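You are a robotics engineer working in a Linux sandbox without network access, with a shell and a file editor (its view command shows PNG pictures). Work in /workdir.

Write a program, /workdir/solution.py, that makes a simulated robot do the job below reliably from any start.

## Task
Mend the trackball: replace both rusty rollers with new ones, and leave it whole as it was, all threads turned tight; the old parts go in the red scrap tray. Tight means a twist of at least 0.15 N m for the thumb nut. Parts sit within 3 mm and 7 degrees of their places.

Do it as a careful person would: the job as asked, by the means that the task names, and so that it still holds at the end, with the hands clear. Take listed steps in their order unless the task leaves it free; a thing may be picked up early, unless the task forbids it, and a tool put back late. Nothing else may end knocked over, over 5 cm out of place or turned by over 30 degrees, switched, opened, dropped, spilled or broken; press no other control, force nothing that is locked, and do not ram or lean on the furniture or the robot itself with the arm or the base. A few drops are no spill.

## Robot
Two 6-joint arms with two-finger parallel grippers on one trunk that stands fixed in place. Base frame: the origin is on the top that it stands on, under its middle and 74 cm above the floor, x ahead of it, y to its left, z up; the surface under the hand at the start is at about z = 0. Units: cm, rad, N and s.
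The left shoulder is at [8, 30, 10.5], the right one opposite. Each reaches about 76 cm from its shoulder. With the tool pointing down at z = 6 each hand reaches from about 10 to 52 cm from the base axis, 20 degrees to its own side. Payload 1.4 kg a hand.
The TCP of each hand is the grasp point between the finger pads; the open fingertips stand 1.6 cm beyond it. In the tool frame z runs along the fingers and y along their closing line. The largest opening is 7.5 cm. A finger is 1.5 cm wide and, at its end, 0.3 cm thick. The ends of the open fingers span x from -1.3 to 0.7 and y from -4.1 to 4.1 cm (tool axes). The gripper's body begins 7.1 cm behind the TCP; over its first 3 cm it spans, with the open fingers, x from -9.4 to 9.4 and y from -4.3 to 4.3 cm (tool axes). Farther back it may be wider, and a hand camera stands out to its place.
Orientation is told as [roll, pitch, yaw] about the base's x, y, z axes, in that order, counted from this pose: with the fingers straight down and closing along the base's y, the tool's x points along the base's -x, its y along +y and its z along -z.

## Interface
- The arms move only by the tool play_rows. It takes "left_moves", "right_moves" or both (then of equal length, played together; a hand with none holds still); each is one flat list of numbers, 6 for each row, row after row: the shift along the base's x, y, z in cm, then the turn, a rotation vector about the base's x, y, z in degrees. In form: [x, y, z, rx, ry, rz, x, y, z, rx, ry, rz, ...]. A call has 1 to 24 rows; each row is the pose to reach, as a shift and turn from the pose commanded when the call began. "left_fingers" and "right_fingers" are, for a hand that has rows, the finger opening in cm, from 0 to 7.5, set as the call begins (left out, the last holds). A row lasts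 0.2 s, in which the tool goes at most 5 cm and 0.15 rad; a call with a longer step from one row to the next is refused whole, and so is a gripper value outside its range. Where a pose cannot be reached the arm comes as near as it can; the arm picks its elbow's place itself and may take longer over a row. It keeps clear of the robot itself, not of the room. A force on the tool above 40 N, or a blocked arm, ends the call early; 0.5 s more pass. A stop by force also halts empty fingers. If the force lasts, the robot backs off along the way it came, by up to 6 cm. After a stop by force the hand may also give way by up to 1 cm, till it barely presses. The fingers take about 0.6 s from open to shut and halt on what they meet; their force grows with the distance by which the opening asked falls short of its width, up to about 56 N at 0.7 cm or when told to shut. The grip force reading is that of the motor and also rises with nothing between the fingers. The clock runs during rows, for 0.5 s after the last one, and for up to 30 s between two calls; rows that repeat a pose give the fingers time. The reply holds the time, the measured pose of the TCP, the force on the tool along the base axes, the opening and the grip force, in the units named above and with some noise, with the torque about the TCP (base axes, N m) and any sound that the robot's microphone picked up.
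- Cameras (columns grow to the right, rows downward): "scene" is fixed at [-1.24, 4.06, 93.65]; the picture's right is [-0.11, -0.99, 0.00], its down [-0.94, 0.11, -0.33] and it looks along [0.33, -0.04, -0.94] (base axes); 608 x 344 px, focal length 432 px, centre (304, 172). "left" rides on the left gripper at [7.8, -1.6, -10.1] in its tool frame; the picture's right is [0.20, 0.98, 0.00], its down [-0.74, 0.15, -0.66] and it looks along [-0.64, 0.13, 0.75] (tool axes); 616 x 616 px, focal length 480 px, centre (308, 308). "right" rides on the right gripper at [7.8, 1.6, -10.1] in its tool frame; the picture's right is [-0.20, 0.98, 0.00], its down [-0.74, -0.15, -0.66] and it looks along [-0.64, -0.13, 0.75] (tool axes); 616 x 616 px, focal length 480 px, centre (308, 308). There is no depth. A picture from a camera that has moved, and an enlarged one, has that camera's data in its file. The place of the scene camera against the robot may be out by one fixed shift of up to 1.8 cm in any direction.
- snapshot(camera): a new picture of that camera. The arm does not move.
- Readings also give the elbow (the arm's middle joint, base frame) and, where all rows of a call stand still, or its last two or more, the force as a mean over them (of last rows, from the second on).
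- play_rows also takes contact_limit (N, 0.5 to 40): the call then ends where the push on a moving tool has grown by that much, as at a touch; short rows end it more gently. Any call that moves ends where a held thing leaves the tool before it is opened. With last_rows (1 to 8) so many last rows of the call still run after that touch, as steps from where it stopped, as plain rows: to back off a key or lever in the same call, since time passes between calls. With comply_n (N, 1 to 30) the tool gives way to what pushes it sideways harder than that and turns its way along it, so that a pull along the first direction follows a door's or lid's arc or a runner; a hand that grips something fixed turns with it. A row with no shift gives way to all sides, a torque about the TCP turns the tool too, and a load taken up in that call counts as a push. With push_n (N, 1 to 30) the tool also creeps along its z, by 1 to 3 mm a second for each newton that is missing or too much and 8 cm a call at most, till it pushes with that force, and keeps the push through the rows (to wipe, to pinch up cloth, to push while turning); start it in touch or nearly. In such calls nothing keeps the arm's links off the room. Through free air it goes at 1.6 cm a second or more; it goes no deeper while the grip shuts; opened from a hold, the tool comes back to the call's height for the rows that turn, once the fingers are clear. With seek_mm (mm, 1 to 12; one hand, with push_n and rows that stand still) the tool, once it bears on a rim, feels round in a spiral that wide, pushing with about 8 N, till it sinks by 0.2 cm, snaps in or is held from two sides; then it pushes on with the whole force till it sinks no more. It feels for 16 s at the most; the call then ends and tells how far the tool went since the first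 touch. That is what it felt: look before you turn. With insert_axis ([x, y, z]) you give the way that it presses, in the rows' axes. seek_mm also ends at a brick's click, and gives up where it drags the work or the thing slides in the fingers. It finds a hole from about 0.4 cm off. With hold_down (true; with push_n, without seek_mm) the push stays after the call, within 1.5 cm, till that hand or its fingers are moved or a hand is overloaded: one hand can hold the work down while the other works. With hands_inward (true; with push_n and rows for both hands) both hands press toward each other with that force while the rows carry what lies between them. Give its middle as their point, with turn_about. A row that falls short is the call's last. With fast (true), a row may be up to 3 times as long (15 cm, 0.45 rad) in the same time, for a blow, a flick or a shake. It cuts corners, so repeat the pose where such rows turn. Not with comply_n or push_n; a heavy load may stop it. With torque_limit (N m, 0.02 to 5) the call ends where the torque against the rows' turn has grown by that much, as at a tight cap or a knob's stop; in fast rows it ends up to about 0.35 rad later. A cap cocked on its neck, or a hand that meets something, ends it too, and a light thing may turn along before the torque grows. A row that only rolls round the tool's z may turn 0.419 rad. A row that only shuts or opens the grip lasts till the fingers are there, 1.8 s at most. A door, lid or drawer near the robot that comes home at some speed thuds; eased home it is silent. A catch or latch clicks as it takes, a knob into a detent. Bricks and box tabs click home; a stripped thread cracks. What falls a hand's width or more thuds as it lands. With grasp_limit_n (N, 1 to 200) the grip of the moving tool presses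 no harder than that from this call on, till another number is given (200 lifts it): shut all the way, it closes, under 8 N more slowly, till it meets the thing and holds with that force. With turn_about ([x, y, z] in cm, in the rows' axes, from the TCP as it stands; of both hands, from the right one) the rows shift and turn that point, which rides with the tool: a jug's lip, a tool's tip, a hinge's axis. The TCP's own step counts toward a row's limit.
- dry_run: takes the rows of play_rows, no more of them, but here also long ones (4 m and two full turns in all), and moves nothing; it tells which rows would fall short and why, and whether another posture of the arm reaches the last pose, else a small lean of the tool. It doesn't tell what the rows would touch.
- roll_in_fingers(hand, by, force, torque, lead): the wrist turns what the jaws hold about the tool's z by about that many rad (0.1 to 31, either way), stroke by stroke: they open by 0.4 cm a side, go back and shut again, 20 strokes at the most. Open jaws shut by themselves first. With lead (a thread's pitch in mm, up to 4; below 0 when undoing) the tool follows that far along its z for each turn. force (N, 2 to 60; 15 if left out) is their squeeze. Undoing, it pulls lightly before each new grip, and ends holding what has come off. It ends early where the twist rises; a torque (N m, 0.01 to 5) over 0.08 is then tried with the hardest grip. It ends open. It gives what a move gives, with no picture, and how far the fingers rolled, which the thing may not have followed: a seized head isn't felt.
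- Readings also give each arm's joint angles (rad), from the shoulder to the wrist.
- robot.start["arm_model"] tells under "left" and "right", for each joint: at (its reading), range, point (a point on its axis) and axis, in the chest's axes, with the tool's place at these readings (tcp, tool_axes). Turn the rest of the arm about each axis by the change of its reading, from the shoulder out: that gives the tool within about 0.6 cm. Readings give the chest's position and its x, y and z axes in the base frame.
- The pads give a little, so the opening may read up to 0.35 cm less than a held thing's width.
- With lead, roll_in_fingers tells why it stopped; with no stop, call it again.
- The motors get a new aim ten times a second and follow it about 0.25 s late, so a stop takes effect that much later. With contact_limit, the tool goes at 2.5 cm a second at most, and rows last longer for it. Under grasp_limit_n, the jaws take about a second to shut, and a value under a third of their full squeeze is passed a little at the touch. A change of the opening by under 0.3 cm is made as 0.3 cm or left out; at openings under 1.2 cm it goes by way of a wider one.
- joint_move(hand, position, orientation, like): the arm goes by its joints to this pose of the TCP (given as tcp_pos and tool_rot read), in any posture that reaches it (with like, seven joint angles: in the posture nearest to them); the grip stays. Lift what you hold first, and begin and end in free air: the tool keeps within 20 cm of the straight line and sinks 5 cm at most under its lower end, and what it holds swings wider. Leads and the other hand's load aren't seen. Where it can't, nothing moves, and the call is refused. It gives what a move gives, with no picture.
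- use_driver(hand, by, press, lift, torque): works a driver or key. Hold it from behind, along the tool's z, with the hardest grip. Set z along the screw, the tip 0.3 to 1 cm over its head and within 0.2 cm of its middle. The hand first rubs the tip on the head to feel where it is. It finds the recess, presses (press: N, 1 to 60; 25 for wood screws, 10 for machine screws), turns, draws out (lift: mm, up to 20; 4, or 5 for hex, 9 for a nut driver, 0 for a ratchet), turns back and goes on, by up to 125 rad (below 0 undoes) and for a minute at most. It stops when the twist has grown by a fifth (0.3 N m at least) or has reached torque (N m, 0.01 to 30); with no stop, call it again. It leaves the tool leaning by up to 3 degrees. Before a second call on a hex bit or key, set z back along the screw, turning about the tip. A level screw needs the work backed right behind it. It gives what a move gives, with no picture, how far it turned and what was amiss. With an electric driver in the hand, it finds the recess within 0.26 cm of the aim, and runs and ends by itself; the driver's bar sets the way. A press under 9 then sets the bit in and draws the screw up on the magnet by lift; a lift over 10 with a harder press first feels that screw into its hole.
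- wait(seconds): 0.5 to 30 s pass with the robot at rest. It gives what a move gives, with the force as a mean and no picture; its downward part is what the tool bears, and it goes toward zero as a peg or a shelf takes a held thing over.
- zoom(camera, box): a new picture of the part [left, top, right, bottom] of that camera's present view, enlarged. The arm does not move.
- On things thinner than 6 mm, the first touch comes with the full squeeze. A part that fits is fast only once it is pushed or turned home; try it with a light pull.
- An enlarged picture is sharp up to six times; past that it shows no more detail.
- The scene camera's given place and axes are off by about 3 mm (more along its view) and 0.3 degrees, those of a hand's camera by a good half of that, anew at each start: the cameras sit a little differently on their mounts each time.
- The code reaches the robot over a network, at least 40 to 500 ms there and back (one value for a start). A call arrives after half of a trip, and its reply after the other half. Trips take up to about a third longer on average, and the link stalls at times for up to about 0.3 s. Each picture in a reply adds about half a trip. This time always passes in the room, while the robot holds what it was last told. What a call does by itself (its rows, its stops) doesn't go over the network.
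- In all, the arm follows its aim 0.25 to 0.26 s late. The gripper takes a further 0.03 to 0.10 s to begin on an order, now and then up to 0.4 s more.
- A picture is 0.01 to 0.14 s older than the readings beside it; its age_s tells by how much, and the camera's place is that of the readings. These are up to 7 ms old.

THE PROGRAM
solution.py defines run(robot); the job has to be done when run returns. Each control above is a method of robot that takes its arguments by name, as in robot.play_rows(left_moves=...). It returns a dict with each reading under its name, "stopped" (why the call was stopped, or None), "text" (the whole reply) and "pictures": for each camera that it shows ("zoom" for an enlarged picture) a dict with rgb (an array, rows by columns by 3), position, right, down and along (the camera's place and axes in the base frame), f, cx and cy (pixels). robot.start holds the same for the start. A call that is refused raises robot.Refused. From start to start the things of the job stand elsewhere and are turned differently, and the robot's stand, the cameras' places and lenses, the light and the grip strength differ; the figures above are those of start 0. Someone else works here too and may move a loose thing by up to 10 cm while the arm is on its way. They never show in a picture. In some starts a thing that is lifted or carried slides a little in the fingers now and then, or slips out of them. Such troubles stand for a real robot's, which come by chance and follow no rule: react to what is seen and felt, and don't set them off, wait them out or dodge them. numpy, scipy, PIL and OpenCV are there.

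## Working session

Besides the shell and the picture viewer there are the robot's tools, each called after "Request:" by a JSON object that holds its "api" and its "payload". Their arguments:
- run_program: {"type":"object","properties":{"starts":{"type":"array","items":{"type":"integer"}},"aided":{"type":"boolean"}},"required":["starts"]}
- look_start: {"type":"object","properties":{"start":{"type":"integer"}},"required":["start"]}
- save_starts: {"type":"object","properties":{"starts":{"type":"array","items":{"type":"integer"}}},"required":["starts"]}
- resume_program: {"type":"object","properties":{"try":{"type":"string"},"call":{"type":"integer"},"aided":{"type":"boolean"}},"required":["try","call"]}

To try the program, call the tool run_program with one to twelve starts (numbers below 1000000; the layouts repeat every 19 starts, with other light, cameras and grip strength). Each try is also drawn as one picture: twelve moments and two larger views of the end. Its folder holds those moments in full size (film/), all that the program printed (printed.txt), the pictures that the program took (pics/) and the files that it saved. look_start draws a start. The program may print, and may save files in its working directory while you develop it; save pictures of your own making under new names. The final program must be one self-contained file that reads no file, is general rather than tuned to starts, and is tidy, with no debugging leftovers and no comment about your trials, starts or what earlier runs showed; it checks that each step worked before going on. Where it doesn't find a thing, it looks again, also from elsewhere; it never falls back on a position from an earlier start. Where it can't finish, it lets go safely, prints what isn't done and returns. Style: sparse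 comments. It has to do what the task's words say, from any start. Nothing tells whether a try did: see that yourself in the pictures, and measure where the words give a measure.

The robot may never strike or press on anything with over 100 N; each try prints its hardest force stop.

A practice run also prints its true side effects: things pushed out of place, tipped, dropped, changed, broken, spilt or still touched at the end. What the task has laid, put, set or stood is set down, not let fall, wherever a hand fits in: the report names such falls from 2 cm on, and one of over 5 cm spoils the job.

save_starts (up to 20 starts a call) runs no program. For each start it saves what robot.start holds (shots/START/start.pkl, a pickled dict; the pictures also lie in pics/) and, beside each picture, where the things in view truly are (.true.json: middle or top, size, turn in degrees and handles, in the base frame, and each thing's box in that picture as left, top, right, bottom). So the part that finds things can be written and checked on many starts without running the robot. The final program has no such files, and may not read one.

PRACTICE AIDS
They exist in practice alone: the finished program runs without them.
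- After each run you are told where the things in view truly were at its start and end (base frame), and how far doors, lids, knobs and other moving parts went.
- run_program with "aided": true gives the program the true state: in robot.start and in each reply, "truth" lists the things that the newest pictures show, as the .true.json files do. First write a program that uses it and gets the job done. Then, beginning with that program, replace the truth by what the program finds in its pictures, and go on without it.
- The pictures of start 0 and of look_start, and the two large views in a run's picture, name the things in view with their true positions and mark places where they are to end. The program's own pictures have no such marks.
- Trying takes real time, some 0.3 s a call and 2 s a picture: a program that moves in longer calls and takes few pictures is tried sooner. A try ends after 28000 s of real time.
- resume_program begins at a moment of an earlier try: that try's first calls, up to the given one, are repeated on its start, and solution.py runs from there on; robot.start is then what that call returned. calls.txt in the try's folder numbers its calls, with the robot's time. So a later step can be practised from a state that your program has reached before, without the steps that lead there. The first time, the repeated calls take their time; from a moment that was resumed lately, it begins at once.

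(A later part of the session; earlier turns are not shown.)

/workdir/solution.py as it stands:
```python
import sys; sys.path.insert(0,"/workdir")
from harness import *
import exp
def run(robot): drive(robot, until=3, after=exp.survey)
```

Request:
{"api": "run_program", "payload": {"starts": [44,45,40,47,127,129,110,106]}}

```text
start 44: the program ran to its end; ended at 138 s after 62 calls; force stops 0; side effects: none; picture: runs/027_start44/film.png
truly, at the start (base frame, cm): new roller middle [18.9, 14.4, 2.4], turned 143.0 degrees; new roller middle [24.6, -14.8, 2.5], turned -76.0 degrees; ball middle [31.3, 7.6, 4.9], turned -90.0 degrees; trackball cover middle [31.3, 7.6, 5.7], turned -90.0 degrees; thumb nut middle [26.3, 12.6, 6.9], turned -90.0 degrees; thumb nut middle [36.3, 2.6, 6.9], turned -90.0 degrees; red scrap tray top [39.8, -15.4, 1.8], turned 90.0 degrees; scrap tray middle [39.8, -15.4, 2.7], turned -90.0 degrees; trackball base middle [31.3, 7.6, 4.2], turned -90.0 degrees; trackball project board middle [31.3, 7.6, 1.6], turned -90.0 degrees; trackball leaflet middle [56.7, 8.5, 13.3], turned -90.0 degrees; monitor plug middle [30.1, 55.3, 0.6], turned -90.0 degrees; monitor plug middle [30.1, 59.5, 0.6], turned -90.0 degrees; patch lead middle [20.5, 57.5, 0.3]; phono plug middle [29.8, 62.3, 0.6], turned -90.0 degrees
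truly, at the end (base frame, cm): new roller middle [18.9, 14.4, 2.4], turned 143.0 degrees; new roller middle [24.6, -14.8, 2.5], turned -76.0 degrees; ball middle [31.3, 7.6, 4.9], turned -90.0 degrees; trackball cover middle [31.3, 7.6, 5.7], turned -90.0 degrees; thumb nut middle [26.3, 12.6, 6.9], turned -90.0 degrees; thumb nut middle [36.3, 2.6, 6.9], turned -90.0 degrees; red scrap tray top [39.8, -15.4, 1.8], turned 90.0 degrees; scrap tray middle [39.8, -15.4, 2.7], turned -90.0 degrees; trackball base middle [31.3, 7.6, 4.2], turned -90.0 degrees; trackball project board middle [31.3, 7.6, 1.6], turned -90.0 degrees; monitor plug middle [30.1, 55.3, 0.6], turned -90.0 degrees; patch lead middle [20.5, 57.5, 0.3]; monitor plug middle [30.1, 59.5, 0.6], turned -90.0 degrees; trackball leaflet middle [56.7, 8.5, 13.3], turned -90.0 degrees; phono plug middle [29.8, 62.3, 0.6], turned -90.0 degrees
[[24.0, -14.3, 2.4], [19.3, 13.9, 2.4], [39.2, -15.6, 1.4]]
end step 3 calls 62 sim 137 wall 927 cpu 118

start 45: the simulator could not run this start; take another

start 40: the program ran to its end; ended at 64 s after 31 calls; force stops 0; side effects: none; picture: runs/027_start40/film.png
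truly, at the start (base frame, cm): new roller middle [41.2, 2.3, 2.4], turned 99.0 degrees; new roller middle [9.3, -5.4, 1.1], turned -143.0 degrees; ball middle [31.3, 7.6, 4.9], turned -90.0 degrees; trackball cover middle [31.3, 7.6, 5.7], turned -90.0 degrees; thumb nut middle [26.3, 12.6, 6.9], turned -90.0 degrees; thumb nut middle [36.3, 2.6, 6.9], turned -90.0 degrees; red scrap tray top [39.8, -15.4, 1.8], turned 90.0 degrees; scrap tray middle [39.8, -15.4, 2.7], turned -90.0 degrees; trackball base middle [31.3, 7.6, 4.2], turned -90.0 degrees; trackball project board middle [31.3, 7.6, 1.6], turned -90.0 degrees; trackball leaflet middle [56.8, 6.5, 13.3], turned -91.0 degrees; patch lead middle [20.5, 57.5, 0.3]; phono plug middle [29.8, 66.5, 0.6], turned -90.0 degrees; patch lead middle [20.5, 64.4, 0.3]
truly, at the end (base frame, cm): new roller middle [41.2, 2.3, 2.4], turned 99.0 degrees; new roller middle [9.3, -5.4, 1.1], turned -143.0 degrees; ball middle [31.3, 7.6, 4.9], turned -90.0 degrees; trackball cover middle [31.3, 7.6, 5.7], turned -90.0 degrees; thumb nut middle [26.3, 12.6, 6.9], turned -90.0 degrees; thumb nut middle [36.3, 2.6, 6.9], turned -90.0 degrees; rusty roller middle [34.7, 6.9, 3.6], turned -90.0 degrees; red scrap tray top [39.8, -15.4, 1.8], turned 90.0 degrees; scrap tray middle [39.8, -15.4, 2.7], turned -90.0 degrees; trackball base middle [31.3, 7.6, 4.2], turned -90.0 degrees; trackball project board middle [31.3, 7.6, 1.6], turned -90.0 degrees; monitor plug middle [30.1, 55.3, 0.6], turned -90.0 degrees; patch lead middle [20.5, 57.5, 0.3]; trackball leaflet middle [56.8, 6.5, 13.3], turned -91.0 degrees
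[[10.5, -5.6, 0.9], [40.9, 2.8, 2.4], [41.1, -13.4, 0.9]]
end step 3 calls 31 sim 64 wall 839 cpu 97

start 47: the simulator could not run this start; take another

start 127: the program ran to its end; ended at 97 s after 38 calls; force stops 0; side effects: none; picture: runs/027_start127/film.png
truly, at the start (base frame, cm): ball middle [36.3, 7.6, 4.9], turned -90.0 degrees; trackball cover middle [36.3, 7.6, 5.7], turned -90.0 degrees; thumb nut middle [31.3, 12.6, 6.9], turned -90.0 degrees; thumb nut middle [41.3, 2.6, 6.9], turned -90.0 degrees; red scrap tray top [44.8, -15.4, 1.8], turned 90.0 degrees; scrap tray middle [44.8, -15.4, 2.7], turned -90.0 degrees; trackball base middle [36.3, 7.6, 4.2], turned -90.0 degrees; trackball project board middle [36.3, 7.6, 1.6], turned -90.0 degrees; monitor plug middle [35.1, 55.3, 0.6], turned -90.0 degrees; trackball leaflet middle [61.3, 7.6, 13.3], turned -90.0 degrees; monitor plug middle [35.1, 59.5, 0.6], turned -90.0 degrees; patch lead middle [25.5, 57.5, 0.3]; phono plug middle [34.8, 62.3, 0.6], turned -90.0 degrees; phono plug middle [34.8, 66.5, 0.6], turned -90.0 degrees; patch lead middle [25.5, 64.4, 0.3]
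truly, at the end (base frame, cm): new roller middle [19.4, -7.4, 1.7], turned -138.0 degrees; new roller middle [24.2, -17.9, 2.4], turned -14.0 degrees; ball middle [36.3, 7.6, 4.9], turned -90.0 degrees; trackball cover middle [36.3, 7.6, 5.7], turned -90.0 degrees; thumb nut middle [31.3, 12.6, 6.9], turned -90.0 degrees; thumb nut middle [41.3, 2.6, 6.9], turned -90.0 degrees; rusty roller middle [39.7, 6.9, 3.6], turned -90.0 degrees; red scrap tray top [44.8, -15.4, 1.8], turned 90.0 degrees; scrap tray middle [44.8, -15.4, 2.7], turned -90.0 degrees; trackball base middle [36.3, 7.6, 4.2], turned -90.0 degrees; trackball project board middle [36.3, 7.6, 1.6], turned -90.0 degrees; monitor plug middle [35.1, 55.3, 0.6], turned -90.0 degrees; patch lead middle [25.5, 57.5, 0.3]; trackball leaflet middle [61.3, 7.6, 13.3], turned -90.0 degrees; monitor plug middle [35.1, 59.5, 0.6], turned -90.0 degrees; phono plug middle [34.8, 62.3, 0.6], turned -90.0 degrees
#27 Mishap: a new roller is not where it was
[[22.4, -5.7, 1.6], [26.6, -16.5, 2.4], [47.5, -13.0, 1.3]]
end step 3 calls 38 sim 96 wall 875 cpu 108

start 129: the simulator could not run this start; take another

start 110: the program ran to its end; ended at 91 s after 39 calls; force stops 0; side effects: none; picture: runs/027_start110/film.png
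truly, at the start (base frame, cm): new roller middle [32.9, 18.6, 2.4], turned -33.0 degrees; new roller middle [11.6, 8.2, 1.1], turned -146.0 degrees; ball middle [31.3, 7.6, 4.9], turned -90.0 degrees; trackball cover middle [31.3, 7.6, 5.7], turned -90.0 degrees; thumb nut middle [26.3, 12.6, 6.9], turned -90.0 degrees; thumb nut middle [36.3, 2.6, 6.9], turned -90.0 degrees; red scrap tray top [39.8, -15.4, 1.8], turned 90.0 degrees; scrap tray middle [39.8, -15.4, 2.7], turned -90.0 degrees; trackball base middle [31.3, 7.6, 4.2], turned -90.0 degrees; trackball project board middle [31.3, 7.6, 1.6], turned -90.0 degrees; trackball leaflet middle [56.9, 8.9, 13.3], turned -90.0 degrees; monitor plug middle [30.1, 59.5, 0.6], turned -90.0 degrees; patch lead middle [20.5, 57.5, 0.3]; phono plug middle [29.8, 62.3, 0.6], turned -90.0 degrees; phono plug middle [29.8, 66.5, 0.6], turned -90.0 degrees; patch lead middle [20.5, 64.4, 0.3]
truly, at the end (base frame, cm): new roller middle [32.9, 18.6, 2.4], turned -33.0 degrees; new roller middle [11.6, 8.2, 1.1], turned -146.0 degrees; ball middle [31.3, 7.6, 4.9], turned -90.0 degrees; trackball cover middle [31.3, 7.6, 5.7], turned -90.0 degrees; thumb nut middle [26.3, 12.6, 6.9], turned -90.0 degrees; thumb nut middle [36.3, 2.6, 6.9], turned -90.0 degrees; rusty roller middle [34.7, 6.9, 3.6], turned -90.0 degrees; red scrap tray top [39.8, -15.4, 1.8], turned 90.0 degrees; scrap tray middle [39.8, -15.4, 2.7], turned -90.0 degrees; trackball base middle [31.3, 7.6, 4.2], turned -90.0 degrees; trackball project board middle [31.3, 7.6, 1.6], turned -90.0 degrees; monitor plug middle [30.1, 55.3, 0.6], turned -90.0 degrees; trackball leaflet middle [56.9, 8.9, 13.3], turned -90.0 degrees
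#20 Mishap: a new roller is not where it was
[[11.2, 8.3, 1.0], [31.5, 18.7, 2.2], [38.8, -15.7, 1.3]]
end step 3 calls 39 sim 90 wall 871 cpu 104

start 106: the simulator could not run this start; take another
```

```bash
cd /workdir; for r in runs/027*; do echo == $r; grep -E "board \[|scene shift|spot.*\(|locate|MISHAP|FOUND|Error" $r/trace.txt | sed -E 's/case.*//' | cut -c1-190; done
```

```text
== runs/027_start106
#4   board [('0.68/0.54', '[2.69 -6.78 0.48 -4.1 1.8 3.9]')]
== runs/027_start110
#4   board [('0.68/0.33', '[-1.10 3.51 0.25 -1.6 -2.4 -0.8]')]
#17   scene shift [0.65 -0.25 0.19 -0.2 -0.0 0.6] origin in base [30.67  7.52 -0.01] by scene [30.07  7.59 -0.19] 3.6s
#17   spot new roller ('0.62/1.00', '(-19.04 0.77 0.87 y30)') 1.6s
#17   spot new roller ('0.57/1.00', '(-32.18 -5.11 0.99 y101)') 1.6s
#17   spot scrap tray ('0.71/0.88', '(8.61 -22.99 1.49 y90)') 1.0s
#17   spot new roller ('0.50/0.93', '(14.37 -14.30 2.52 y45)') 75.7s
#17 FOUND [('new roller', array([11.63,  8.1 ,  0.85])), ('new roller', array([-1.45,  2.08,  0.97])), ('scrap tray', array([ 39.51, -15.38,   1.49]))]
#19   locate new roller 0.70/1.00 [-0.20 0.25 0.11 0.1 0.7 4.1] (-19.23 1.04 1.00 y34)  
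#20   locate new roller None None (-32.18 -5.11 0.99 y101)  
#20 MISHAP Mishap: a new roller is not where it was
#28   scene shift [0.74 -0.21 0.20 -0.2 0.1 0.7] origin in base [30.68  7.6  -0.05] by scene [30.07  7.6  -0.19] 4.1s
#28   spot new roller ('0.58/1.00', '(-32.27 -5.12 1.04 y101)') 1.9s
#28   spot new roller ('0.73/0.95', '(1.05 11.40 2.28 y147)') 1.6s
#30   locate new roller 0.72/0.96 [0.04 -0.03 -0.05 -0.0 -0.0 -0.1] (1.01 11.40 2.34 y147)  
#39   locate scrap tray 0.65/0.75 [-0.34 -0.13 -0.36 -0.8 2.3 -0.7] (8.21 -23.03 1.42 y90)  
== runs/027_start127
#4   board [('0.65/0.40', '[1.72 3.87 -0.39 -3.2 3.7 3.1]')]
#17   scene shift [-7.95 -1.54 0.34 -0.1 0.1 3.6] origin in base [37.82  9.68 -0.09] by scene [37.28  7.67 -0.53] 78.1s
#17   spot new roller ('0.60/0.71', '(-9.86 -27.46 2.44 y-69)') 1.5s
#25   spot scrap tray ('0.58/0.59', '(8.08 -23.16 1.56 y88)') 1.3s
#25   spot new roller ('0.70/0.74', '(-12.69 -25.41 2.33 y166)') 2.1s
#25 FOUND [('new roller', array([ 26.91, -20.  ,   2.34])), ('new roller', array([ 24.09, -17.94,   2.24])), ('scrap tray', array([ 44.87, -15.78,   1.43]))]
#27   locate new roller None None (-9.86 -27.46 2.44 y-69)  
#27 MISHAP Mishap: a new roller is not where it was
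#32   spot new roller ('0.69/0.98', '(-16.49 -14.31 1.47 y41)') 2.0s
#34   locate new roller 0.65/1.00 [0.16 -0.13 0.13 1.8 -2.0 -0.0] (-16.33 -14.44 1.60 y41)  
#36   locate new roller 0.71/0.99 [-0.03 0.00 0.02 0.0 0.1 0.1] (-12.74 -25.41 2.38 y166)  
#38   locate scrap tray 0.72/0.83 [0.24 -0.04 -0.22 1.0 0.7 2.0] (8.34 -23.20 1.33 y90)  
== runs/027_start129
#4   board [('0.67/0.34', '[-1.19 3.66 0.22 -1.3 -1.6 -0.4]')]
== runs/027_start40
#4   board [('0.69/0.35', '[-1.90 2.17 0.09 -4.1 -1.4 3.3]')]
#17   scene shift [2.04 -0.25 0.41 -0.2 0.1 5.2] origin in base [30.71  8.84 -0.08] by scene [30.6   6.69 -0.35] 82.4s
#17   spot new roller ('0.58/1.00', '(-21.47 -12.50 0.94 y37)') 1.9s
#17   spot new roller ('0.51/0.42', '(-6.11 -3.45 2.45 y104)') 1.9s
#17   spot scrap tray ('0.74/0.87', '(8.62 -22.99 1.42 y90)') 1.1s
#17   spot new roller ('0.69/1.01', '(10.00 -5.98 2.37 y-80)') 1.7s
#17 FOUND [('new roller', array([10.44, -5.51,  0.89])), ('new roller', array([41.2 ,  3.78,  2.3 ])), ('scrap tray', array([ 41.34, -13.28,   1.4 ]))]
#25   locate new roller 0.72/0.95 [0.03 -0.09 -0.03 -1.6 2.1 -0.4] (-21.45 -12.61 0.96 y37)  
#28   locate new roller 0.73/1.00 [-0.48 -0.97 0.27 -0.4 0.0 -0.8] (9.59 -6.98 2.44 y-81)  
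#31   locate scrap tray 0.73/0.73 [-0.28 -0.13 -0.52 -1.2 2.9 -0.1] (8.35 -23.12 0.91 y90)  
== runs/027_start44
#4   board [('0.65/0.32', '[-1.47 4.66 0.05 0.3 -0.6 0.7]')]
#17   scene shift [-0.49 -1.11 -0.10 0.2 -0.4 1.1] origin in base [31.16  7.62  0.02] by scene [29.8   6.92 -0.05] 3.6s
#17   spot new roller ('0.74/0.99', '(-6.93 -21.71 2.34 y104)') 1.7s
#27   spot new roller ('0.55/1.00', '(-11.89 6.43 2.36 y-36)') 2.4s
#54   spot scrap tray ('0.60/0.79', '(8.51 -23.11 1.33 y89)') 1.7s
#54 FOUND [('new roller', array([ 24.29, -13.96,   2.3 ])), ('new roller', array([19.24, 14.17,  2.37])), ('scrap tray', array([ 39.73, -15.31,   1.27]))]
#56   locate new roller 0.65/1.00 [0.03 -0.00 0.01 -0.1 0.0 0.2] (-6.91 -21.72 2.38 y105)  
#59   locate new roller 0.64/0.98 [0.07 -0.06 -0.04 -0.5 -0.6 -0.7] (-11.84 6.39 2.36 y-37)  
#62   locate scrap tray 0.66/0.74 [-0.06 0.15 -0.20 0.2 0.9 0.6] (8.39 -22.88 1.41 y90)  
== runs/027_start45
#4   board [('0.66/0.32', '[-2.54 3.53 0.02 -3.3 1.3 1.4]')]
#17   scene shift [-3.73 -0.44 -0.09 0.2 0.3 2.8] origin in base [31.95  9.01 -0.09] by scene [32.53  8.4   0.29] 3.7s
#17   spot new roller ('0.52/0.48', '(-5.31 5.52 7.20 y-75)') 1.4s
#17   spot new roller ('0.52/0.48', '(-5.31 5.52 7.20 y-75)') 1.4s
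#17   spot new roller ('0.53/0.46', '(-5.25 5.11 7.03 y-75)') 1.4s
== runs/027_start47
#4   board []
#6   board [('0.63/0.34', '[-2.07 -8.49 0.01 -1.1 1.7 0.9]')]
#19   scene shift [1.99 0.77 0.45 -0.1 0.0 1.6] origin in base [31.87  8.16  0.03] by scene [30.18  6.66 -0.4 ] 3.7s
```

```bash
cd /workdir; free -m; nproc; ls; wc -l src/*.py; cat build.sh drv.sh; ls runs | tail -5
```

```text
               total        used        free      shared  buff/cache   available
Mem:            3984         339        3573          13         293        3645
Swap:              0           0           0
2
__pycache__
build.sh
drv.sh
dv.py
ed.py
exp.py
harness.py
job.py
lg.py
mont.py
obs_tiles.pkl
old
pics
runs
shots
show.py
solution.py
src
start0
sv.py
t1.py
t2.py
t3.py
t4.py
t5.py
t6.py
t7.py
v
  214 src/a_geom.py
  166 src/b_models.py
  266 src/c_view.py
  300 src/d_arm.py
  285 src/e_bench.py
  463 src/f_job.py
 1694 total
#!/bin/bash
cd /workdir; cat src/*.py > job.py
#!/bin/bash
# drv.sh 'args for drive'
cd /workdir; ./build.sh
printf 'import sys; sys.path.insert(0,"/workdir")\nfrom harness import *\nimport exp\ndef run(robot): drive(robot, %s)\n' "$1" > solution.py
python -c "import job" 
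027_start129
027_start40
027_start44
027_start45
027_start47
```

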